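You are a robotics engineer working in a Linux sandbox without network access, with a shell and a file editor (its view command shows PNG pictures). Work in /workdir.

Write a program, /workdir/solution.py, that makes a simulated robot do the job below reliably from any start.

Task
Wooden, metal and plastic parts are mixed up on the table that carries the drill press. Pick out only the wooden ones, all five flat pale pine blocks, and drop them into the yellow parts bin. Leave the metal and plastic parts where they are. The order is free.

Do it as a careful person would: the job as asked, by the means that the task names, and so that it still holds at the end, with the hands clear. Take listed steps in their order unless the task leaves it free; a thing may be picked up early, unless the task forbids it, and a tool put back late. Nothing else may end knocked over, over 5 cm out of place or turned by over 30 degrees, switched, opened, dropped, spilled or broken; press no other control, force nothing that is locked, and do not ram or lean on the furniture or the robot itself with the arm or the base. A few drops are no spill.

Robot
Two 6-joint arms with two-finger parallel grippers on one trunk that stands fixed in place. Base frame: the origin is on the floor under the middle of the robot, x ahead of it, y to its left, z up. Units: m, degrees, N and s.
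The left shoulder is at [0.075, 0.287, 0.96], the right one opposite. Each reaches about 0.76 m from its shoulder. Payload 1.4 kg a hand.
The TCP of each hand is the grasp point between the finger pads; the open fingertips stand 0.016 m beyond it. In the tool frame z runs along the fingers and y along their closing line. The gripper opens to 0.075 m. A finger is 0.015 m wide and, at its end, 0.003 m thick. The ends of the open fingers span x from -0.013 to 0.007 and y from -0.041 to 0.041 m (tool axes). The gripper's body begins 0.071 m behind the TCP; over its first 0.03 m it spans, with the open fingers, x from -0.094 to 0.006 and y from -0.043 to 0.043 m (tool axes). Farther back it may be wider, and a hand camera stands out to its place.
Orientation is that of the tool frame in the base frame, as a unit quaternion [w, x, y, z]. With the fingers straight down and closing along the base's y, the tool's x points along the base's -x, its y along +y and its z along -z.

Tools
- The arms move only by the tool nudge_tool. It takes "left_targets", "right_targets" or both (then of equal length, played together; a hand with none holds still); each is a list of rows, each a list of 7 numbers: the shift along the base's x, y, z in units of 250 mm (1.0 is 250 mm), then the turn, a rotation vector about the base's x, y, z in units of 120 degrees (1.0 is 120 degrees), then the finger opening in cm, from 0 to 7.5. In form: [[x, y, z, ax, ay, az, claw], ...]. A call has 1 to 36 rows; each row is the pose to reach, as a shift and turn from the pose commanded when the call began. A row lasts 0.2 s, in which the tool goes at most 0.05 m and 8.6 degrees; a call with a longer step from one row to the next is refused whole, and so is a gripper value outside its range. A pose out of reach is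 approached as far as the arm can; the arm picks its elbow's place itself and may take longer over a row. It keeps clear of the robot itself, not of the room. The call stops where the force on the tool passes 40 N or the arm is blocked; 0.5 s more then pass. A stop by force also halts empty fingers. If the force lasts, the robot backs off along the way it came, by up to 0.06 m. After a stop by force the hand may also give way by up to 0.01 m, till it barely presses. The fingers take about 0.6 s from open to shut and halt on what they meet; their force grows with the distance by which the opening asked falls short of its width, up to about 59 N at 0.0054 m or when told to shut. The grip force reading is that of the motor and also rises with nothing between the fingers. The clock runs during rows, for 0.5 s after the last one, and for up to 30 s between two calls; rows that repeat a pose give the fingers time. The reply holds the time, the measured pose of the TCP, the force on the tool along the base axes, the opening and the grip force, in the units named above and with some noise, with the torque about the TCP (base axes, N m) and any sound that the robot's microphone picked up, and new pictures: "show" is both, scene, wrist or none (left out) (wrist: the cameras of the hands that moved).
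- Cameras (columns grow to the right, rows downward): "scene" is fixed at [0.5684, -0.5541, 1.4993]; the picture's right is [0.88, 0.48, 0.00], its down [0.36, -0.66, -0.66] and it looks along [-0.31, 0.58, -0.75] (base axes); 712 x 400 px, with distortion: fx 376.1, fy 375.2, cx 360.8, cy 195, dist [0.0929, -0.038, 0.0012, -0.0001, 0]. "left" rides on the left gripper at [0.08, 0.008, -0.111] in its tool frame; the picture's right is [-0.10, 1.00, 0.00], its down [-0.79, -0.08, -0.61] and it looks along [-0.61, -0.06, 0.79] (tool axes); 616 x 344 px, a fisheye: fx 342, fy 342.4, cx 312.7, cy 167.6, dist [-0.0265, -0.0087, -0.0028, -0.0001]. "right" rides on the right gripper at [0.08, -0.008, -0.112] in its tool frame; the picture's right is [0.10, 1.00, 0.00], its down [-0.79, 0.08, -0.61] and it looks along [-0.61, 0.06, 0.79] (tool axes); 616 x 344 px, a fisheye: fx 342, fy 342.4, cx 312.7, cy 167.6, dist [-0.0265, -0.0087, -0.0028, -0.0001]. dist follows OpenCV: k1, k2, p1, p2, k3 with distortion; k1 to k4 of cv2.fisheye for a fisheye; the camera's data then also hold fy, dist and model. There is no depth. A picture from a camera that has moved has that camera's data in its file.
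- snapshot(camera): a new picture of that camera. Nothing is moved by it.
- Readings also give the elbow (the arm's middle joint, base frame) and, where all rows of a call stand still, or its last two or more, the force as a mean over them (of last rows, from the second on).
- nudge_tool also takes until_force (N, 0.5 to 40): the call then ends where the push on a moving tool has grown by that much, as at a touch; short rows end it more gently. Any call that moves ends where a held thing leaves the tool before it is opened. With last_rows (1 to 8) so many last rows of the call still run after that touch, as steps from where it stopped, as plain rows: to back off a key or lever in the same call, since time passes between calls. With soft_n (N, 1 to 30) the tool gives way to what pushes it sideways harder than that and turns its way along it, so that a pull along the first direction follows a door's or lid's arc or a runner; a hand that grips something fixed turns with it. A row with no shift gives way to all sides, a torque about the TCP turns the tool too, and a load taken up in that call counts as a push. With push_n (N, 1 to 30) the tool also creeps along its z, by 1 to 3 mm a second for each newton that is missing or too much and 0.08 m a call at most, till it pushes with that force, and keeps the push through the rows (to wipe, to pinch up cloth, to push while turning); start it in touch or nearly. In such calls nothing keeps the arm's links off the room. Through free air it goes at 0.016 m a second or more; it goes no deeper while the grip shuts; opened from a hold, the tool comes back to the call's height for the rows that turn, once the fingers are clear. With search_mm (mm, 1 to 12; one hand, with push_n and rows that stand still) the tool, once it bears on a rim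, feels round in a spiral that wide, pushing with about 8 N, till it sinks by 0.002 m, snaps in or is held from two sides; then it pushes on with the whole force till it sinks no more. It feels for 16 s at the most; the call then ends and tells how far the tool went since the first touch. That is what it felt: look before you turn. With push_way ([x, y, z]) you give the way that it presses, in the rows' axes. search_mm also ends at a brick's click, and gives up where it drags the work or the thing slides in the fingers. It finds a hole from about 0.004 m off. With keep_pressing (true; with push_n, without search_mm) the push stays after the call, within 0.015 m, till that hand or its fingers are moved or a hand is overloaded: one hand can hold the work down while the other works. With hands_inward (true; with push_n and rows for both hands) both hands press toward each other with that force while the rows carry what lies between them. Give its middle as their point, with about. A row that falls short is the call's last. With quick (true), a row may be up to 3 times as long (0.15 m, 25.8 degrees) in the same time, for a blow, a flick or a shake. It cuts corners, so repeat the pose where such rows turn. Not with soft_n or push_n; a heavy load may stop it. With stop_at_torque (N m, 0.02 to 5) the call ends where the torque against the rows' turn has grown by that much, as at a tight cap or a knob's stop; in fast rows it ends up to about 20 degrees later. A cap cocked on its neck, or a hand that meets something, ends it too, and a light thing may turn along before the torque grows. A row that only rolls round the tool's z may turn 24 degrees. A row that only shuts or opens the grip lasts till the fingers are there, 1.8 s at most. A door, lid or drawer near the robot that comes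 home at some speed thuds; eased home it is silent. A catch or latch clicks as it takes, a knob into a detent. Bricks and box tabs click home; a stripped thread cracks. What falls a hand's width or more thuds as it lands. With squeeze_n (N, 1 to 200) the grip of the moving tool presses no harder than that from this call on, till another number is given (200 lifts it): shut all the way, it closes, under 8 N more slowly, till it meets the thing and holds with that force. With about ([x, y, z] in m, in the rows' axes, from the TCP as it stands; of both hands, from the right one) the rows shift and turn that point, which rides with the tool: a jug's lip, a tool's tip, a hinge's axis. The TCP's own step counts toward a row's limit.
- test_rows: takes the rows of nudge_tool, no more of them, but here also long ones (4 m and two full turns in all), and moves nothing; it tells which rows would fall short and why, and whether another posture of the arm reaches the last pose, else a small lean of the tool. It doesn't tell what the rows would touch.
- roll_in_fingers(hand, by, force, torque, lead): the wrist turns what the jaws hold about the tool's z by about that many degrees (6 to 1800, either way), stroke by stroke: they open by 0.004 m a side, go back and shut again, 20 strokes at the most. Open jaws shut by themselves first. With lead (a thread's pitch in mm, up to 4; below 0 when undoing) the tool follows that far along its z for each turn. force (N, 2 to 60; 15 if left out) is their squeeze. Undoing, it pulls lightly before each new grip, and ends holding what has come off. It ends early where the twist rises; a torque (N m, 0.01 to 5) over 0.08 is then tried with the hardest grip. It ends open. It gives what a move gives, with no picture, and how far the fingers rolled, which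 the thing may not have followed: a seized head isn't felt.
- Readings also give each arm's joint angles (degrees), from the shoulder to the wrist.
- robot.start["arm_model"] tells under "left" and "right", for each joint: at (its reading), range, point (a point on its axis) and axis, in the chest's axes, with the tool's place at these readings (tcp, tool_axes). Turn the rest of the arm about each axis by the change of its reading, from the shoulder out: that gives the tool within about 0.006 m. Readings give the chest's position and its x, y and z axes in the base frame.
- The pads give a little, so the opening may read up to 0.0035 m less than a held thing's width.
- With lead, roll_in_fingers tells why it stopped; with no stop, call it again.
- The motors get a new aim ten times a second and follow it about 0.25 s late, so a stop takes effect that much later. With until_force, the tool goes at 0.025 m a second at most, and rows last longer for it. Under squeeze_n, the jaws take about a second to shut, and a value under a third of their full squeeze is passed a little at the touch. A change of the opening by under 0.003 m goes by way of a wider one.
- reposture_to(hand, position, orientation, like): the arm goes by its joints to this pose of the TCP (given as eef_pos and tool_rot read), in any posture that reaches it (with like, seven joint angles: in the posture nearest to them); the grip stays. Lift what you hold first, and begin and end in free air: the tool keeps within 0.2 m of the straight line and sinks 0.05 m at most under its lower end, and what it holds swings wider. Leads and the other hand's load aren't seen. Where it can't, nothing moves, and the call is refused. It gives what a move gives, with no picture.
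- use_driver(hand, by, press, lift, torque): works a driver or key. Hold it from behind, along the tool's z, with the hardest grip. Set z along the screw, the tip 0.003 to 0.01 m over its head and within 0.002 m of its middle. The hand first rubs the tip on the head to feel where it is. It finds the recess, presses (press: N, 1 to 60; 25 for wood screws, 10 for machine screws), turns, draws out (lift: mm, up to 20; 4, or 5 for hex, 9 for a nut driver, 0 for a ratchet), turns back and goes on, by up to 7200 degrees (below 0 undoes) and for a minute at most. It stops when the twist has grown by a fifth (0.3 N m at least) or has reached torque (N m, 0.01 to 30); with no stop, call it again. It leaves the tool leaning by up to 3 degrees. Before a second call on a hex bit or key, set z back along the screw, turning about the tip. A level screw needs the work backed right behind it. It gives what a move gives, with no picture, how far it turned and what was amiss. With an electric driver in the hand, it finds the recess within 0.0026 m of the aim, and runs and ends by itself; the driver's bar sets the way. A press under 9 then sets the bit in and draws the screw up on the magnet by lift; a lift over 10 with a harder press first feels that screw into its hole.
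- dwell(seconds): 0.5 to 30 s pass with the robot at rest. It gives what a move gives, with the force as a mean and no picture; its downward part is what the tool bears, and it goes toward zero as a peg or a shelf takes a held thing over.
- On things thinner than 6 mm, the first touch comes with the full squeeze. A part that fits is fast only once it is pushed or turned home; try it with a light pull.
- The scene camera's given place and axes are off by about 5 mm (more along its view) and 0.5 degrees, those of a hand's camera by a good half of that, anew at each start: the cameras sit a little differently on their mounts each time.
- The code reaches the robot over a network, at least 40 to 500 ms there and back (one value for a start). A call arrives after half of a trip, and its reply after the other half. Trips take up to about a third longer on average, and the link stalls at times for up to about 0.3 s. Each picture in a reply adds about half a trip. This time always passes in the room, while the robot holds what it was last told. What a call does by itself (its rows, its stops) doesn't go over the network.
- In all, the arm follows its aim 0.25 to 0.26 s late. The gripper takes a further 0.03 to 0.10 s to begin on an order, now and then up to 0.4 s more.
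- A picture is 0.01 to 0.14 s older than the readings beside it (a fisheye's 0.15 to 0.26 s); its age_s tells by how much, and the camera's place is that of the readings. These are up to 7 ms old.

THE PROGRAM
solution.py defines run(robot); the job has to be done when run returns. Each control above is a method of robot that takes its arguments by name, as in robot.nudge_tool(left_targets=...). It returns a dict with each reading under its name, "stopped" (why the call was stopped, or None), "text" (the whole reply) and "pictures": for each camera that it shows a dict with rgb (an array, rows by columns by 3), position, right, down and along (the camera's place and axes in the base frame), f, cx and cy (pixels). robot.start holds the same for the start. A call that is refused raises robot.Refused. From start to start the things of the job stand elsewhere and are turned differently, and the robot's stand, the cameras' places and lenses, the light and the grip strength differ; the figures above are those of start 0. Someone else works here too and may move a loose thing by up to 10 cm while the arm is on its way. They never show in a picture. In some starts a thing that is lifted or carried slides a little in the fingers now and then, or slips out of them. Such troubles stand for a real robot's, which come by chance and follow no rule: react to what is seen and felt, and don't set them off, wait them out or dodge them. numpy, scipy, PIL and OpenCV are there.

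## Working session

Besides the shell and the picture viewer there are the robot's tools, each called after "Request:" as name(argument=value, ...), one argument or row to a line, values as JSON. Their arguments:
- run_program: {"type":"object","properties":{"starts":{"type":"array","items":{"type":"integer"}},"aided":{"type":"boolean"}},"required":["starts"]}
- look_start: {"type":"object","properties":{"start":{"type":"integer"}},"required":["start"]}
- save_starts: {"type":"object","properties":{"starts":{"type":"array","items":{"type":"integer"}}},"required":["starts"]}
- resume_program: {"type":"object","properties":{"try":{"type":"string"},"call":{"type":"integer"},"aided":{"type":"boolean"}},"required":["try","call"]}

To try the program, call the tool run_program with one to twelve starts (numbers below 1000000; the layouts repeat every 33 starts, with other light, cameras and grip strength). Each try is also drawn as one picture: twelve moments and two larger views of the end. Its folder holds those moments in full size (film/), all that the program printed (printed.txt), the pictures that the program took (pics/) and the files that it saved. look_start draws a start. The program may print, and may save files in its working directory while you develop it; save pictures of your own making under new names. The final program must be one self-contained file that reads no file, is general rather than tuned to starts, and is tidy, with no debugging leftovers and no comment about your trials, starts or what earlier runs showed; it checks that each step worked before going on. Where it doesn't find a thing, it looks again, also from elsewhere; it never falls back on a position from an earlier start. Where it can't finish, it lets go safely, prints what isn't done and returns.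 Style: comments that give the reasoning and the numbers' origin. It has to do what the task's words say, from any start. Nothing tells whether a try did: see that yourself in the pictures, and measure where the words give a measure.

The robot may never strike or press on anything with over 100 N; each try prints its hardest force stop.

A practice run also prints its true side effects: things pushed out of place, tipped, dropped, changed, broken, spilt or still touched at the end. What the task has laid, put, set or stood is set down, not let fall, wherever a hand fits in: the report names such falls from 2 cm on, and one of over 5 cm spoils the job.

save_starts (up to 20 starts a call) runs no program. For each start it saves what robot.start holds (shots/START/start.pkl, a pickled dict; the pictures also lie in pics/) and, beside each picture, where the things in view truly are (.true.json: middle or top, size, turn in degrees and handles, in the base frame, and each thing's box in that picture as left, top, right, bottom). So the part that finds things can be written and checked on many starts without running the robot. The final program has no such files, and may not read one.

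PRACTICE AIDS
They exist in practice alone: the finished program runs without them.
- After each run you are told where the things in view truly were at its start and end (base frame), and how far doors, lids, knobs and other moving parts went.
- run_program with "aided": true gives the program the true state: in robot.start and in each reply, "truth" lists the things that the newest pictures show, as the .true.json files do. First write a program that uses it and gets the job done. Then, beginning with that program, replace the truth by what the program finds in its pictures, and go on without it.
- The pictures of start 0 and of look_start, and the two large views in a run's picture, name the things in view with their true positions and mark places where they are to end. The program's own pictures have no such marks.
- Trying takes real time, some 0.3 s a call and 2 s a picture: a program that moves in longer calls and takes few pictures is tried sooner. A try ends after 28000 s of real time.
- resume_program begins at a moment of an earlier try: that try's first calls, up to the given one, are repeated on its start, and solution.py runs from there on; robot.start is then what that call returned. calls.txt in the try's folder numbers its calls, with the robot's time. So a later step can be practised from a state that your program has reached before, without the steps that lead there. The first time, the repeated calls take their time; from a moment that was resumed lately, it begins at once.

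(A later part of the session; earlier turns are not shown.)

View /workdir/runs/012_start106/film.png

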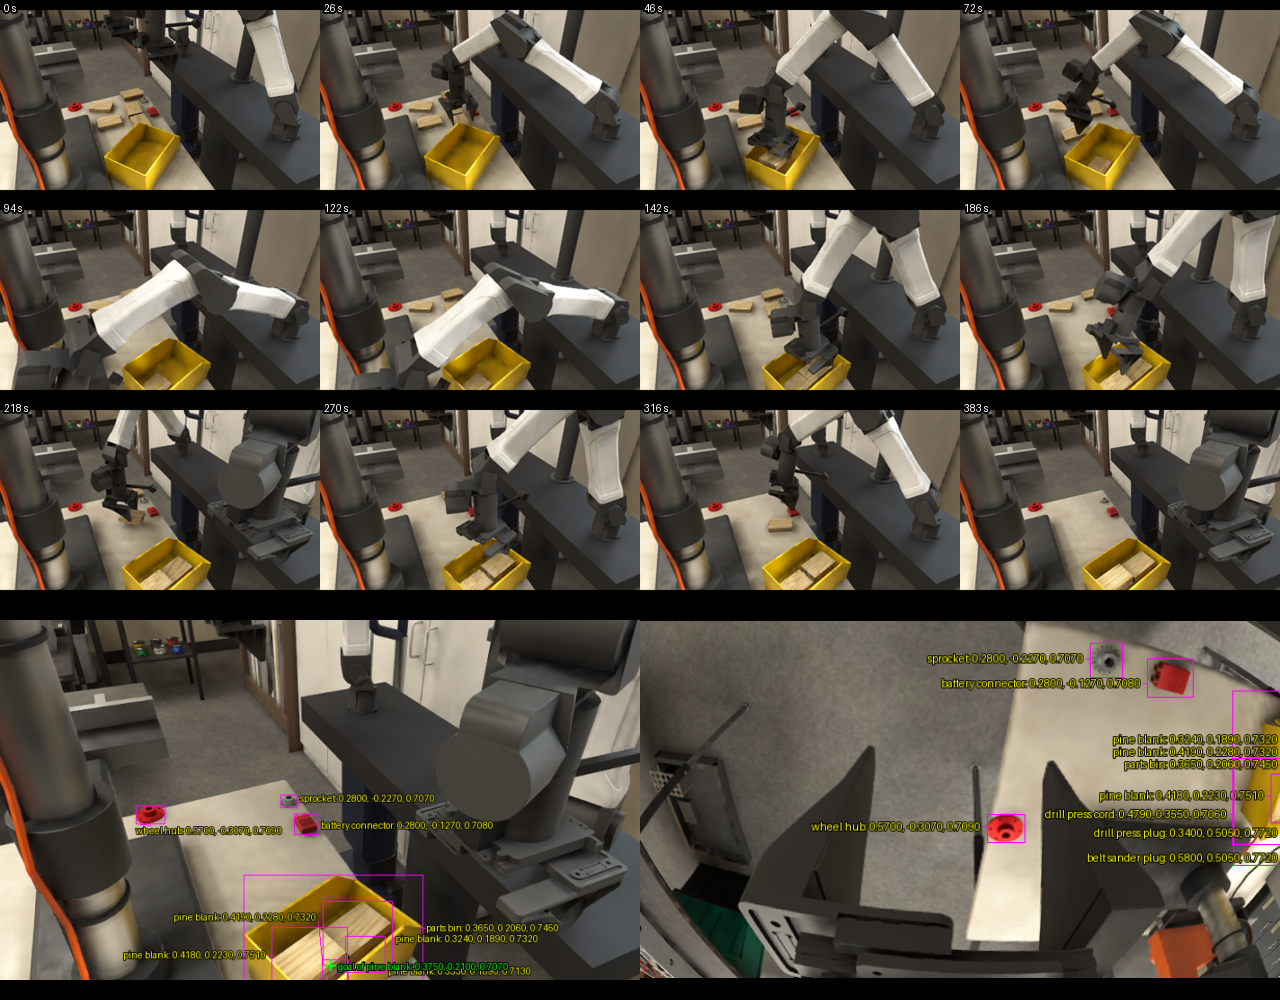

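```bash
cd /workdir && wc -l src/*.py && cat src/a_base.py src/b_view.py
```

```text
  212 src/a_base.py
  246 src/b_view.py
  319 src/c_world.py
  357 src/d_arm.py
  223 src/e_plan.py
  318 src/f_job.py
 1675 total
"""Put the five pine blocks on the drill press's table into the yellow parts bin.

Seeing: blocks, bin and press base are solids of known size. Each is first
found as a rectangle in a view from above, and then its outline is fitted to
the edges in the pictures. The same fit corrects the pose of the hand that took
the picture, which the motors' readings give only to some degrees.

Moving: every pose and path is checked with a model of the whole hand and wrist
against what has been seen, above all the press's overhanging table.

The job: the arm nearer the bin fills it. A block beyond that arm's reach is
first brought closer by the other arm, and one that leaves no room for the open
fingers is first slid clear. The last look before a grip or a release is taken
from right above the place, so things may move in the meantime.

Units are metres, degrees and newtons; a pose is a 4 x 4 matrix.
"""
import itertools

import cv2
import numpy as np
from scipy.ndimage import map_coordinates, maximum_filter
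from scipy.spatial import ConvexHull
from scipy.spatial.transform import Rotation

BLOCK_COUNT = 5
BLOCK_SIZE = np.array([0.090, 0.060, 0.019])
BIN_SIZE = np.array([0.220, 0.140, 0.090])
PRESS_BASE_SIZE = np.array([0.420, 0.228, 0.030])
FULL_OPENING = 0.075


# ------------------------------------------------------------------- geometry

def shift(x=0.0, y=0.0, z=0.0):
    pose = np.eye(4)
    pose[:3, 3] = x, y, z
    return pose


def turn(x=0.0, y=0.0, z=0.0):
    """The pose that turns by this rotation vector."""
    pose = np.eye(4)
    pose[:3, :3] = cv2.Rodrigues(np.radians([x, y, z], dtype=float))[0]
    return pose


def apply(pose, points):
    """Points of a pose's own frame in the outer frame; takes stacks of poses too."""
    return points @ np.swapaxes(pose[..., :3, :3], -1, -2) + pose[..., None, :3, 3]


def difference(pose, other):
    """Shift and rotation vector, in base axes, that lead from other to pose."""
    rotation = Rotation.from_matrix(pose[:3, :3] @ other[:3, :3].T)
    return np.r_[pose[:3, 3] - other[:3, 3], rotation.as_rotvec(degrees=True)]


def moved(pose, step):
    """The pose after such a shift and turn about its own origin."""
    result = turn(*step[3:]) @ pose
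    result[:3, 3] = pose[:3, 3] + step[:3]
    return result


def raised(poses, by):
    poses = poses.copy()
    poses[..., 2, 3] += by
    return poses


def length(vectors):
    return np.linalg.norm(vectors, axis=-1)


def unit(vectors):
    return vectors / (length(vectors)[..., None] + 1e-12)


def apart(pose, other):
    """Level distance of two poses."""
    return length(pose[..., :2, 3] - other[..., :2, 3])


def near(pose, other, distance, angle):
    change = difference(pose, other)
    return length(change[:3]) < distance and length(change[3:]) < angle


def heading(pose):
    return np.degrees(np.arctan2(pose[1, 0], pose[0, 0]))


def box_corners(size):
    return np.array(list(itertools.product((-0.5, 0.5), repeat=3))) * size


def prism(profile, *sides):
    """Corners of a solid that has this profile in x and z between two values of y."""
    return np.array([[x, y, z] for x, z in profile for y in sides])


class Shape:
    """A convex solid about its middle, with sample points along its edges.

    cue names the image in which the solid stands out from its background, and
    contrast is the least step in that image that counts as its edge.
    """

    def __init__(self, corners, spacing, cue, contrast):
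        self.corners, self.cue, self.contrast = corners, cue, contrast
        self.size = np.ptp(corners, axis=0)
        hull = ConvexHull(corners)
        self.faces = np.unique(hull.equations.round(6), axis=0)
        samples = []
        for i, neighbours in enumerate(hull.neighbors):
            for j in neighbours[neighbours > i]:
                normals = hull.equations[[i, j], :3]
                if normals[0] @ normals[1] < 0.999:
                    a, b = corners[np.intersect1d(hull.simplices[i], hull.simplices[j])]
                    count = max(1, int(length(b - a) / spacing) - 1)
                    samples += [(point, unit(b - a), normals)
                                for point in np.linspace(a, b, count + 2)[1:-1]]
        self.points, self.tangents, self.normals = map(np.array, zip(*samples))

    def outline(self, eye):
        """Points of the silhouette seen from eye, their edges' directions and ways out."""
        facing = np.einsum("nkj,nj->nk", self.normals, eye - self.points) > 0
        rim = facing[:, 0] != facing[:, 1]
        return self.points[rim], self.tangents[rim], self.normals[rim].sum(axis=1)

    def crossed(self, eye, points):
        """Whether the lines from eye to the points pass through the solid."""
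        start = self.faces[:, :3] @ eye + self.faces[:, 3]
        rate = (points - eye) @ self.faces[:, :3].T + 1e-12
        enter = np.where(rate < 0, -start / rate, 0).max(axis=1)
        leave = np.where(rate > 0, -start / rate, 1).min(axis=1)
        return enter < np.minimum(leave, 1)


class Hollow(Shape):
    """A shape built of convex pieces. Only its silhouette differs from that of their hull."""

    def __init__(self, pieces, *details):
        super().__init__(np.vstack(pieces), *details)
        self.pieces = [Shape(corners, *details) for corners in pieces]

    def outline(self, eye):
        points, tangents, ways_out = map(np.vstack, zip(*(p.outline(eye) for p in self.pieces)))
        background = eye + 9 * (points + 0.001 * ways_out - eye)
        rim = ~np.any([piece.crossed(eye, background) for piece in self.pieces], axis=0)
        return points[rim], tangents[rim], ways_out[rim]


class FingerOutline:
    """The edges of the wide open fingers that their own camera sees (tool frame)."""
    cue, contrast = "dark", 0.15
    # Measured on the gripper; y counts from the pad's face.
    EDGES = ([[0.007, 0.0026, 0.012], [0.007, 0.0062, -0.008]],
             [[0.007, 0.0080, -0.015], [0.007, 0.0201, -0.044]],
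             [[-0.006, 0.0004, 0.015], [-0.018, 0.0010, 0.005]],
             [[-0.021, 0.0011, 0.002], [-0.046, 0.0030, -0.025]])

    def outline(self, _eye):
        samples = []
        for side, (a, b) in itertools.product((-1, 1), np.array(self.EDGES)):
            way_out = np.array([0, side * np.sign(a[0]), 0])
            a, b = (np.array([a, b]) + [0, FULL_OPENING / 2, 0]) * [1, side, 1]
            samples += [(point, unit(b - a), way_out) for point in np.linspace(a, b, 10)]
        return map(np.array, zip(*samples))


BLOCK = Shape(box_corners(BLOCK_SIZE), 0.005, "wood", 0.07)
# The bin: two sides, the closed end, and a tray that ends in the low slanted lip at +x.
BIN_TRAY = [(-0.11, 0.004), (-0.11, -0.045), (0.088, -0.045), (0.111, 0.004)]
BIN_SIDE = BIN_TRAY[1:] + [(0.068, 0.044), (-0.11, 0.044)]
BIN_END = [(-0.11, -0.045), (-0.107, -0.045), (-0.107, 0.044), (-0.11, 0.044)]
BIN = Hollow([prism(BIN_SIDE, -0.07, -0.067), prism(BIN_SIDE, 0.067, 0.07),
              prism(BIN_END, -0.067, 0.067), prism(BIN_TRAY, -0.067, 0.067)], 0.010, "yellow", 0.25)
PRESS_BASE = Shape(box_corners(PRESS_BASE_SIZE), 0.025, "dark", 0.25)


class Thing:
    """A shape at a pose. A fit holds it near its prior pose by the six spreads."""

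    def __init__(self, shape, pose, spread, prior=None):
        self.shape, self.pose, self.spread = shape, pose, spread
        self.prior = pose if prior is None else prior

    def local(self, points):
        return (points - self.pose[:3, 3]) @ self.pose[:3, :3]

    def crossed(self, eye, points):
        return self.shape.crossed(self.local(eye), self.local(points))

    def corners(self):
        return apply(self.pose, self.shape.corners)

    def depth(self, points):
        """How far inside the thing the points lie; below zero, outside."""
        faces = self.shape.faces
        return -(self.local(points) @ faces[:, :3].T + faces[:, 3]).max(axis=-1)


def spreads(level=1e-5, height=1e-5, tilt=1e-3, yaw=1e-3):
    """Standard deviations of a pose, in the order of difference(); fixed by default."""
    return np.array([level, level, height, tilt, tilt, yaw])


ON_TABLE = spreads(level=0.05, yaw=30)
TUMBLED = spreads(0.02, 0.005, 15, 15)
SCENE_CAMERA = spreads(0.008, 0.012, 0.5, 0.5)


# ------------------------------------------------------------------- pictures

# Hull of one finger (tool frame, y from the pad's face), to mask it in pictures.
FINGER_HULL = np.array([
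    [0.007, 0, 0.016], [0.007, 0.003, 0.016], [-0.005, 0, 0.016], [-0.019, 0, 0.005],
    [-0.070, 0.002, -0.045], [-0.070, 0.022, -0.050], [0.007, 0.0235, -0.053],
    [0.007, 0.0235, -0.068], [0.007, 0, -0.062]])
WORK_AREA = ((0.15, 0.86), (-0.5, 0.5))  # x and y; holds all that the arms can reach


def colour_ratios(rgb):
    """Logarithms of yellow to blue, red to green, and brightness.

    Shade hardly changes the two ratios. The offset calms them in dark pixels, and
    the gain undoes the cameras' fading of colours that come close to white.
    """
    offset = 6
    red, green, blue = cv2.split(cv2.GaussianBlur(rgb.astype(np.float32), (0, 0), 0.8) + offset)
    gain = np.interp(green - offset, [200, 240, 252, 255], [1, 1.25, 1.6, 2]).astype(np.float32)
    return (gain * np.log((red + green) / (2 * blue)), np.log(red / green),
            np.log((red + green + blue) / 3))


def table_tint(rgb):
    """The table's two colour ratios in this camera: it is the palest large surface."""
    yellow, red, light = colour_ratios(rgb)
    usable = rgb.max(axis=2) < 252
    pale = usable & (light > np.percentile(light[usable], 80))
    return np.percentile(yellow[pale], 30), np.percentile(red[pale], 30)


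class View:
    """One picture. Its camera sits at pose @ mount; pose is the hand's, if it has one."""

    def __init__(self, picture, tint, pose, spread, mount=np.eye(4), opening=None):
        self.lens, self.on_hand = picture, opening is not None
        self.pose, self.prior, self.spread, self.mount = pose, pose, spread, mount
        yellow, red, light = colour_ratios(picture["rgb"])
        yellow, red = yellow - tint[0], red - tint[1]
        # Over the table's, pine's yellow ratio is 0.2 to 0.4 and the bin's over 0.8;
        # the red ratio of either is under 0.3, and of the red parts over 0.7.
        self.is_red = red > 0.45
        self.is_yellow = (yellow > 0.7) & ~self.is_red
        painted = grown(self.is_red | (yellow > 0.85), 1)
        # In deep shade the table takes on the colour of what is near, so dark counts less.
        self.paleness = np.exp(np.minimum(light - np.percentile(light, 90), 0))
        self.cues = {"wood": np.where(painted, 0, np.clip(yellow * self.paleness ** 0.6, -0.05, 0.45)),
                     "yellow": np.where(self.is_red, 0.45, np.clip(yellow, 0.45, 1.1)),
                     "dark": -light}
        self.hidden = np.zeros(light.shape, bool) if opening is None else self.hand_mask(opening)

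    @property
    def eye(self):
        return (self.pose @ self.mount)[:3, 3]

    def project(self, points):
        """Pixels of base-frame points, by OpenCV's two lens models."""
        camera, lens, k = self.pose @ self.mount, self.lens, self.lens["dist"]
        x, y, z = np.moveaxis((points - camera[:3, 3]) @ camera[:3, :3], -1, 0)
        if lens["model"] == "fisheye":
            radius = np.hypot(x, y) + 1e-9
            angle = np.minimum(np.arctan2(radius, z), 1.45)  # beyond, the series folds back
            scale = angle * np.polyval([k[3], k[2], k[1], k[0], 1], angle ** 2) / radius
            u, v = x * scale, y * scale
        else:
            x, y = x / np.maximum(z, 0.01), y / np.maximum(z, 0.01)
            r2 = np.minimum(x * x + y * y, 1.6)  # likewise
            scale = np.polyval([k[4], k[1], k[0], 1], r2)
            u = x * scale + 2 * k[2] * x * y + k[3] * (r2 + 2 * x * x)
            v = y * scale + 2 * k[3] * x * y + k[2] * (r2 + 2 * y * y)
        return np.stack([lens["f"] * u + lens["cx"], lens["fy"] * v + lens["cy"]], axis=-1)

    def pixels_per_metre(self, point):
        return self.lens["f"] / length(point - self.eye)

    def silhouette(self, corners):
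        """Mask of a convex solid. The lens bends its edges, so they are drawn in pieces."""
        mask = np.zeros(self.is_red.shape, np.uint8)
        triangles = corners[ConvexHull(corners).simplices]
        borders = np.linspace(triangles, np.roll(triangles, -1, axis=1), 6, axis=2)
        for border in self.project(borders.reshape(len(triangles), -1, 3)):
            cv2.fillPoly(mask, [border.round().astype(np.int32)], 1)
        return mask > 0

    def hand_mask(self, opening):
        """The pixels that the camera's own fingers and their slides cover."""
        parts = [(FINGER_HULL + [0, opening / 2, 0]) * [1, side, 1] for side in (-1, 1)]
        parts.append(box_corners([0.1, 0.122, 0.022]) + [-0.043, 0, -0.072])
        return grown(np.any([self.silhouette(apply(self.pose, part)) for part in parts], axis=0), 5)

    def sample(self, image, pixels):
        """Values of an image at the pixels; NaN outside it or behind the hand."""
        image = np.where(self.hidden, np.nan, image)
        return map_coordinates(image, [pixels[..., 1], pixels[..., 0]], order=1, cval=np.nan)

    def from_above(self, image, grid, height, cover=None):
        """The image laid on a level plane; NaN also where the covering thing hides it."""
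        points = np.concatenate([grid, np.full(grid.shape[:2] + (1,), height)], axis=2)
        values = self.sample(image, self.project(points)).astype(np.float32)
        if cover is not None:
            values[cover.crossed(self.eye, points.reshape(-1, 3)).reshape(values.shape)] = np.nan
        return values

    def find_edges(self, thing, others, reach):
        """Search across the thing's outline, by reach to each side, for its edge.

        Gives the outline points in sight, the pixel normals there, the pixels of
        the edge (NaN where there is none) and the share of the outline in sight.
        """
        points, tangents, ways_out = thing.shape.outline(thing.local(self.eye))
        along, outside, points = (apply(thing.pose, points + 0.001 * way)
                                  for way in (tangents, ways_out, 0))
        pixels = self.project(points)
        normals = unit(self.project(along) - pixels)[:, ::-1] * [1, -1]
        normals *= np.sign(np.sum((self.project(outside) - pixels) * normals, axis=1))[:, None]

        span = int(max(3, reach * self.pixels_per_metre(points.mean(axis=0))))
        width = max(3, span // 5)
        offsets = np.arange(-span - width, span + width + 1)
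        profiles = self.sample(self.cues[thing.shape.cue],
                               pixels[:, None] + offsets[:, None] * normals[:, None])
        kernel = -np.sign(np.arange(-width, width + 1)) / width
        steps = np.lib.stride_tricks.sliding_window_view(profiles, len(kernel), axis=1) @ kernel
        in_sight = np.isfinite(steps[:, span - 1:span + 2]).all(axis=1)
        for other in others:
            if other is not thing:
                # In front of its own kind, a thing shows no edge either.
                beyond = 1.5 if other.shape is thing.shape else 1.0
                past = points + 3 * (outside - points)
                in_sight &= ~other.crossed(self.eye, self.eye + beyond * (past - self.eye))

        nearness = 1 - 0.4 * np.linspace(-1, 1, 2 * span + 1) ** 2
        best = np.clip(np.argmax(np.nan_to_num(steps) * nearness, axis=1), 1, 2 * span - 1)
        before, peak, after = (steps[np.arange(len(best)), best + i] for i in (-1, 0, 1))
        between = (after - before) / np.maximum(4 * peak - 2 * before - 2 * after, 1e-6)
        is_edge = (peak > thing.shape.contrast) & (np.abs(between) < 1.5)
        edges = pixels + np.where(is_edge, best - span + between, np.nan)[:, None] * normals
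        return points[in_sight], normals[in_sight], edges[in_sight], in_sight.mean()

    def misses(self, points, normals, edges):
        """By how many pixels the points lie outside the edges found for them."""
        return np.sum((self.project(points) - edges) * normals, axis=-1)


def grown(mask, pixels):
    disc = cv2.getStructuringElement(cv2.MORPH_ELLIPSE, (2 * pixels + 1,) * 2)
    return cv2.dilate(mask.astype(np.uint8), disc) > 0


def shrunk(mask, pixels):
    return ~grown(~mask, pixels)


def camera_pose(picture):
    pose = shift(*picture["position"])
    axes = np.column_stack([picture["right"], picture["down"], picture["along"]])
    pose[:3, :3] = Rotation.from_matrix(axes).as_matrix()
    return pose


def table_grid(cell, area=WORK_AREA):
    return np.stack(np.meshgrid(*(np.arange(*ends, cell) for ends in area), indexing="ij"), axis=2)


def find_rectangles(views, shape, table, cell, cover=None, yaws=np.arange(0, 180, 7.5)):
    """Likely poses of a shape that stands on the table, with scores up to 1, best first.

    A place is inside its footprint only if the picture shows the shape's colour
    both at the table's height and at the top's, which takes out the side faces.
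    The score counts the steps in colour along the footprint's border.
    """
    grid = table_grid(cell)
    half = shape.size[:2] / 2
    border = [(np.roll([side * half[axis], t * half[1 - axis]], axis), np.roll([side, 0], axis))
              for axis in (0, 1) for side in (-1, 1)
              for t in np.linspace(-0.75, 0.75, 4 + 2 * axis)]
    pairs = np.array([[point - 2 * cell * out, point + 2 * cell * out] for point, out in border])
    pad = int(length(half) / cell) + 4
    rows, columns = grid.shape[:2]
    scores = np.zeros((len(yaws), rows, columns), np.float32)
    for view in views:
        foot, top = (view.from_above(view.cues[shape.cue], grid, height, cover)
                     for height in (table, table + shape.size[2]))
        footprint = np.pad(np.fmin(foot, top) / (2 * shape.contrast), pad, constant_values=np.nan)
        for score, yaw in zip(scores, yaws):
            cells = (pairs @ turn(z=yaw)[:2, :2].T / cell).round().astype(int) + pad
            for pair in cells:
                inner, outer = (footprint[i:i + rows, j:j + columns] for i, j in pair)
                score += np.clip(cv2.patchNaNs(inner - outer, 0), -0.3, 1)
    best = cv2.GaussianBlur(scores.max(axis=0), (0, 0), 0.7) / (len(pairs) * len(views))
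    peaks = np.argwhere((best == maximum_filter(best, 7)) & (best > 0.15))
    found = [(best[i, j], shift(*grid[i, j], table + shape.size[2] / 2)
              @ turn(z=yaws[scores[:, i, j].argmax()])) for i, j in peaks]
    return sorted(found, key=lambda item: -item[0])


def fit(views, things, reach, move_views=False, others=()):
    """Move the things, and the cameras if asked, till the outlines lie on the edges.

    Gauss-Newton steps, while the search narrows from reach to 2 mm. Edges far
    off count little. The others stay put and only hide what is behind them.
    """
    bodies = list(things) + (list(views) if move_views else [])
    slots = {body: slice(6 * i, 6 * i + 6) for i, body in enumerate(bodies)}
    firmness = np.concatenate([body.spread for body in bodies]) ** -2.0
    for narrowed in np.geomspace(reach, 0.002, 6):
        found = []
        for view, thing in itertools.product(views, things):
            *measured, _ = view.find_edges(thing, [*things, *others], narrowed)
            points, normals, edges = (a[np.isfinite(measured[2][:, 0])] for a in measured)
            found.append((view, thing, points, normals, edges))
        local = [thing.local(points) for _, thing, points, _, _ in found]
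        for _ in range(3):
            hessian = np.diag(firmness)
            slope = firmness * np.concatenate([difference(b.pose, b.prior) for b in bodies])
            for (view, thing, _, normals, edges), points in zip(found, local):
                points = apply(thing.pose, points)
                miss = view.misses(points, normals, edges)
                rate = (view.misses(points + 1e-5 * np.eye(3)[:, None], normals, edges) - miss).T / 1e-5
                jacobian = np.zeros((len(points), len(slope)))
                for body, sign in ((thing, 1), (view, -1)):
                    if body in slots:
                        lever = np.radians(np.cross(points - body.pose[:3, 3], rate))
                        jacobian[:, slots[body]] = sign * np.c_[rate, lever]
                # Neighbouring points err alike, so each is trusted to a few pixels only.
                noise = np.maximum(1.5, 0.4 * narrowed * view.pixels_per_metre(points))
                weight = 0.5 / (noise ** 2 + miss ** 2)
                hessian += jacobian.T @ (weight[:, None] * jacobian)
                slope += jacobian.T @ (weight * miss)
            step = -np.linalg.solve(hessian, slope)
            for body in bodies:
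                body.pose = moved(body.pose, step[slots[body]])


def support(views, thing, others=()):
    """The share of the thing's outline that the views bear out, less the share they deny."""
    total = 0.0
    for view in views:
        points, normals, edges, in_sight = view.find_edges(thing, others, 0.004)
        if len(points):
            slack = np.maximum(1.5, 0.0025 * view.pixels_per_metre(points))
            borne_out = np.mean(np.abs(view.misses(points, normals, edges)) < slack)
            total += in_sight * max(0, 2 * borne_out - 1)
    return total
```

```bash
cd /workdir && cat src/c_world.py
```

```text
# ------------------------------------------------------------ what lies where

PART_HEIGHT = 0.018
BIN_FLOOR = 0.004  # over the table
SAME_PLACE = 0.02, 10  # a block that is found within this distance and angle has not moved
KNOWN_PLACE = spreads(level=0.003, yaw=1.5)
# Points across a block's middle plane, 5 mm in from its sides.
BLOCK_CORE = np.array([[x, y, 0] for x in np.linspace(-0.04, 0.04, 7)
                       for y in np.linspace(-0.025, 0.025, 5)])

# Opposite corners of boxes, from the middle of the press's base (x toward its column): its
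# table with all above it, the table's bracket and the column. Measured, and 10 mm added.
PRESS_OVERHEAD = [((-0.245, -0.140, 0.265), (0.020, 0.140, 0.9)),
                  ((-0.020, -0.060, 0.230), (0.200, 0.060, 0.9)),
                  ((0.070, -0.065, 0.000), (0.200, 0.065, 0.9))]
# The bin's walls and lip, from its middle; thickened outward so that nothing fits through them.
BIN_WALLS = [((-0.13, 0.066, -0.045), (0.10, 0.090, 0.045)),
             ((-0.13, -0.090, -0.045), (0.10, -0.066, 0.045)),
             ((-0.13, -0.090, -0.045), (-0.106, 0.090, 0.045)),
             ((0.103, -0.090, -0.045), (0.12, 0.090, 0.006))]


def box_between(pose, corner, opposite):
    return pose @ shift(*np.add(corner, opposite) / 2), np.subtract(opposite, corner)


def collides(pose, things):
    """Whether a block at this pose would be inside one of the things."""
    core = apply(pose, BLOCK_CORE)
    return any((thing.depth(core) > 0).any() for thing in things)


def steep(view, points):
    """Whether the view looks down on the points by 22 degrees at least; flatter views mislead."""
    sight = view.eye - points
    return length(sight[..., :2]) < 2.5 * sight[..., 2]


def wood_share(views, pose, cover=None):
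    """The share of a block's place that looks like wood in the best view; NaN if unseen."""
    core = apply(pose, BLOCK_CORE)
    shares = []
    for view in views:
        colours = view.sample(view.cues["wood"], view.project(core))
        shown = np.isfinite(colours) & steep(view, core)
        if cover is not None:
            shown &= ~cover.crossed(view.eye, core)
        if shown.mean() > 1 / 3:
            shares.append(np.mean(colours[shown] > 0.12))
    return max(shares, default=np.nan)


def resting_poses():
    """The ways in which a block can rest over the origin: on an edge, or flat on another."""
    tilts = [turn(x=angle) for angle in (10, 20, 30, 45, 60, 75, 90)]
    tilts += [turn(y=angle) for angle in (8, 16, 25, 40, 55, 70, 90)]
    poses = np.array([turn(z=yaw) @ tilt for yaw in range(0, 360, 12) for tilt in tilts])
    poses = raised(poses, -apply(poses, BLOCK.corners)[..., 2].min(axis=1))
    return np.r_[poses, [shift(z=1.5 * BLOCK_SIZE[2]) @ turn(z=yaw) for yaw in range(0, 180, 12)]]


def fitted(views, thing, reach, others=()):
    """The thing's support after a fit, and the thing."""
    fit(views, [thing], reach, others=others)
    return support(views, thing, others), thing


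def first(option):
    return option[0]


class Workplace:
    """The table's height and the things on it, as last seen."""

    def __init__(self):
        self.table = self.bin = self.press = None
        self.blocks = []  # those outside the bin
        self.seen = []    # those of them that the last look showed
        self.binned = []  # the poses of those that were laid in the bin
        self.parts = []   # the metal and plastic parts, as boxes (pose, size)
        self.ground = np.empty((0, 2))  # points on which something has been seen to stand

    @property
    def things(self):
        return self.blocks + [thing for thing in (self.bin, self.press) if thing is not None]

    def find_table(self, views):
        """Take the table's height from the bin, seen by several cameras."""
        grid = table_grid(0.01)

        def agreement(height):
            masks = np.array([np.nan_to_num(view.from_above(view.is_yellow, grid, height)) > 0.5
                              for view in views]).sum(axis=0)
            return np.sum(masks * (masks - 1)) / (masks.sum() + 1)

        middle = max(np.arange(0.55, 0.95, 0.01), key=agreement)
        found = find_rectangles(views, BIN, middle - BIN_SIZE[2] / 2, 0.007)
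        best, most = None, 0.5
        for (_, pose), end in itertools.product(found[:2], (0, 180)):
            thing = Thing(BIN, pose @ turn(z=end), spreads(0.05, 0.05, yaw=30))
            for reach in (0.06, 0.015):
                fit(views, [thing], reach, move_views=True)
            if (score := support(views, thing)) > most:
                best, most = (thing, [view.pose for view in views]), score
            for view in views:
                view.pose = view.prior
        if best is not None:
            self.bin = best[0]
            self.table = self.bin.pose[2, 3] - BIN_SIZE[2] / 2
            for view, pose in zip(views, best[1]):
                view.pose = pose

    def find_press(self, views):
        """Find the press by its dark base, whose long side faces the robot.

        Its own table hides much of it, so it is enough that this side and the
        free end are both seen: a dark corner with the pale table all round it.
        """
        found = find_rectangles(views, PRESS_BASE, self.table, 0.007, self.bin,
                                yaws=np.arange(75, 106, 5))
        most = 3
        for _, pose in found[:12]:
            press = Thing(PRESS_BASE, pose, ON_TABLE)
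            fit(views, [press], 0.02, others=[self.bin])
            side = end = 0
            for view in views:
                points, normals, edges, _ = view.find_edges(press, [self.bin], 0.004)
                x, y, _ = press.local(points[np.abs(view.misses(points, normals, edges)) < 2]).T
                side += np.sum(y > PRESS_BASE_SIZE[1] / 2 - 0.001)
                end += np.sum(x < 0.001 - PRESS_BASE_SIZE[0] / 2)
            if min(side, end) > most:
                self.press, most = press, min(side, end)

    def find_parts(self, view):
        """Renew the boxes round the other small things, as far as the view shows them.

        They are red or full of corners. The table is plain, and its edges are straight.
        """
        cell, height = 0.002, self.table + PART_HEIGHT / 2
        grid = table_grid(cell)
        known = np.any([view.silhouette(thing.corners()) for thing in self.things], axis=0)
        paleness, red, known = (view.from_above(image, grid, height)
                                for image in (view.paleness, shrunk(view.is_red, 2), known))
        corners = np.sqrt(np.abs(cv2.cornerMinEigenVal(np.nan_to_num(paleness), 5)))
        steep = length(grid - view.eye[:2]) < 1.7 * (view.eye[2] - height)
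        shown = steep & shrunk(known < 0.5, 4)
        busy = shown & ((corners > 0.045) | (red > 0.5))
        busy = grown(shrunk(grown(busy, 3), 7), 4)  # joins the specks and wipes out thin lines
        surely_shown = shrunk(shown, 10)
        self.parts = [(pose, size) for pose, size in self.parts if not
                      surely_shown[tuple(((pose[:2, 3] - grid[0, 0]) / cell).astype(int))]]
        for contour in cv2.findContours(busy.astype(np.uint8), cv2.RETR_EXTERNAL,
                                        cv2.CHAIN_APPROX_NONE)[0]:
            middle, size, yaw = cv2.minAreaRect(
                grid[contour[:, 0, 1], contour[:, 0, 0]].astype(np.float32))
            pose = shift(*middle, height) @ turn(z=yaw)
            if max(size) < 0.085 and all(apart(pose, other) > 0.02 for other, _ in self.parts):
                self.parts.append((pose, np.r_[np.maximum(size, 0.036), PART_HEIGHT]))

    def may_be_block(self, views, pose):
        return not collides(pose, [self.bin]) and wood_share(views, pose, self.bin) > 0.75

    def block_guesses(self, views, least_score):
        found = find_rectangles(views, BLOCK, self.table, 0.003, self.bin)
        return [pose for score, pose in found[:30]
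                if score > least_score and self.may_be_block(views, pose)]

    def tumbled_guesses(self, view):
        """Poses other than flat on the table, for each patch of wood that no flat block explains.

        The picture is laid on a level plane, and each resting pose is scored by the
        wood that its shadow on that plane covers, less the bare ground.
        """
        cell, height = 0.003, self.table + BLOCK_SIZE[2]
        grid = table_grid(cell)
        known = [self.bin] + [block for block in self.blocks if self.lies_flat(block.pose)]
        known = grown(np.any([view.silhouette(thing.corners()) for thing in known], axis=0), 2)
        votes = np.where(known, 0, np.clip(view.cues["wood"] / 0.08 - 1, -1, 1))
        votes = np.nan_to_num(view.from_above(votes, grid, height))
        _, _, patches, middles = cv2.connectedComponentsWithStats(shrunk(votes > 0, 3).astype(np.uint8))
        guesses = []
        for area, (column, row) in zip(patches[1:, cv2.CC_STAT_AREA], middles[1:].astype(int)):
            middle = np.r_[grid[row, column], height]
            if not (0.0003 < area * cell ** 2 < 0.015 and steep(view, middle)):
                continue
            patch = np.pad(votes, 36)[row:row + 73, column:column + 73]
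            options = []
            for pose in raised(resting_poses(), self.table):
                scale = (view.eye[2] - pose[2, 3]) / (view.eye[2] - height)
                pose[:3, 3] = view.eye + scale * (middle - view.eye)
                rays = apply(pose, BLOCK.corners) - view.eye
                outline = view.eye[:2] + rays[:, :2] * (height - view.eye[2]) / rays[:, 2:] - middle[:2]
                shadow = np.zeros((57, 57), np.float32)
                cv2.fillConvexPoly(shadow, cv2.convexHull((outline[:, ::-1] / cell + 28.5).astype(np.int32)), 1)
                _, score, _, at = cv2.minMaxLoc(cv2.matchTemplate(patch, shadow, cv2.TM_CCORR))
                options.append((score, shift(*scale * cell * (np.array(at[::-1]) - 8)) @ pose))
            guesses += [pose for _, pose in sorted(options, key=first)[-12:]]
        return guesses

    def lies_flat(self, pose):
        """Whether a block's corners are all within 5 mm of where they are when it lies on the table."""
        heights = np.sort(apply(pose, BLOCK.corners)[:, 2]) - self.table
        return np.abs(heights - np.repeat([0, BLOCK_SIZE[2]], 4)).max() < 0.005

    def laid_flat(self, pose, spread=ON_TABLE):
        return Thing(BLOCK, shift(*pose[:2, 3], self.table + BLOCK_SIZE[2] / 2) @ turn(z=heading(pose)), spread)

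    def anchored(self, pose):
        """A block at this pose, tied to where it was seen before if it still lies there."""
        if not self.lies_flat(pose):
            return Thing(BLOCK, pose, TUMBLED)
        block = self.laid_flat(pose)
        for known, end in itertools.product(self.blocks, (0, 180)):
            if self.lies_flat(known.pose) and near(block.pose @ turn(z=end), known.pose, *SAME_PLACE):
                return Thing(BLOCK, block.pose @ turn(z=end), KNOWN_PLACE, self.laid_flat(known.pose).pose)
        return block

    def align(self, views):
        """Correct the cameras' poses by the bin and the blocks that are plain to see."""
        plain = [self.bin]
        tumbled = [block for block in self.blocks if not self.lies_flat(block.pose)]
        for pose in self.block_guesses(views, 0.5):
            if not collides(pose, plain + tumbled):
                plain.append(self.anchored(pose))
        fit(views, plain, 0.012, move_views=True)

    def follow_bin(self, views):
        """Take the bin's new place if the views speak clearly for another one.

        A small change is rather an error of the camera's pose, so the bin stays tied then.
        """
        yaws = heading(self.bin.pose) + np.arange(-45, 46, 7.5)
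        guesses = [pose for _, pose in find_rectangles(views, BIN, self.table, 0.007, yaws=yaws)[:3]]
        score, found = max((fitted(views, Thing(BIN, pose, ON_TABLE), 0.03, self.blocks)
                            for pose in [self.bin.pose] + guesses), key=first)
        if score > max(0.1, support(views, self.bin, self.blocks) + 0.15):
            if near(found.pose, self.bin.prior, *SAME_PLACE):
                found.prior, found.spread = self.bin.prior, KNOWN_PLACE
            self.bin = found
            for view in views:
                view.pose = view.prior
            self.align(views)

    def find_blocks(self, views, tumbled):
        """The blocks that the views show outside the bin.

        Blocks that lie end to end can look like one in between, so the places where
        blocks were seen before count double. A free pose fits more easily and counts less.
        """
        flat = [block for block in self.blocks if self.lies_flat(block.pose)]
        odd = [block.pose for block in self.blocks if block not in flat]
        if tumbled or odd:
            odd += self.tumbled_guesses(views[0])
        options = []
        for poses, spread, weight in (([block.pose for block in flat], KNOWN_PLACE, 2),
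                                      (self.block_guesses(views, 0.2), ON_TABLE, 1), (odd, TUMBLED, 0.75)):
            for pose in poses:
                others = [self.bin] + [block for block in self.blocks if not collides(pose, [block])]
                score, block = fitted(views, Thing(BLOCK, pose, spread), 0.008, others)
                options.append((weight * score, block.pose))
        seen = []
        for score, pose in sorted(options, key=first, reverse=True):
            if score > 0.22 and not collides(pose, seen) and self.may_be_block(views, pose):
                seen.append(self.anchored(pose))
        return seen

    def update(self, views, tumbled=False):
        """Bring all up to date, the cameras' poses too. With tumbled, look for blocks in any pose."""
        self.bin = Thing(BIN, self.bin.pose, KNOWN_PLACE)
        self.align(views)
        self.follow_bin(views)
        self.seen = self.find_blocks(views, tumbled)
        fit(views, self.seen + [self.bin], 0.004, move_views=True)
        # A block that was not seen is kept, unless its place shows something else.
        self.blocks = self.seen + [block for block in self.blocks
                                   if not collides(block.pose, self.seen + [self.bin])
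                                   and not wood_share(views, block.pose, self.bin) < 0.6]
        if self.press is None and len(views) == 1:
            self.find_press(views)
        for view in views:
            if view.on_hand:
                self.find_parts(view)
        self.ground = np.vstack([self.ground] + [thing.corners()[:, :2] for thing in self.things])

    def lies_in_bin(self, view, pose):
        """Whether the view shows wood in the bin, right under a block that left the hand at this pose."""
        below = raised(pose, min(0, self.bin.pose[2, 3] - pose[2, 3]))
        if self.bin.depth(below[:3, 3]) > 0 and wood_share([view], below) > 0.5:
            self.binned.append(below)
            return True
        return False

    def has_fallen_into_bin(self, view, pose):
        """Whether a block lost at this pose shows in the bin, if only as wood where there was none."""
        piles = [shift(*old[:2, 3], self.table + 0.03) @ turn(z=heading(old)) for old in self.binned]
        new = view.cues["wood"] > 0.12
        for pile in piles:
            new &= ~view.silhouette(apply(pile, box_corners(BLOCK_SIZE + [0.01, 0.01, 0.04])))
        inside = apply(self.bin.pose, np.array(list(itertools.product(
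            np.arange(-0.095, 0.09, 0.005), np.arange(-0.06, 0.061, 0.005), [0]))))
        area = np.nansum(view.sample(new, view.project(inside))) * 0.005 ** 2
        return self.lies_in_bin(view, pose) or area > 0.1 * BLOCK_SIZE[0] * BLOCK_SIZE[1]

    def inside_table(self, poses):
        """How far the poses lie inside the area that is known to be table."""
        borders = ConvexHull(self.ground).equations
        return -(poses[..., :2, 3] @ borders[:, :2].T + borders[:, 2]).max(axis=-1)

    def boxes(self, without=None):
        """All that stands on the table, as boxes. Without the bin means: within its walls."""
        solids = [thing for thing in self.things if thing is not without]
        boxes = self.parts + [(thing.pose, thing.shape.size) for thing in solids]
        if self.press is not None:
            boxes += [box_between(self.press.pose, *ends) for ends in PRESS_OVERHEAD]
        if without is self.bin:
            boxes += [box_between(self.bin.pose, *ends) for ends in BIN_WALLS]
        return boxes
```

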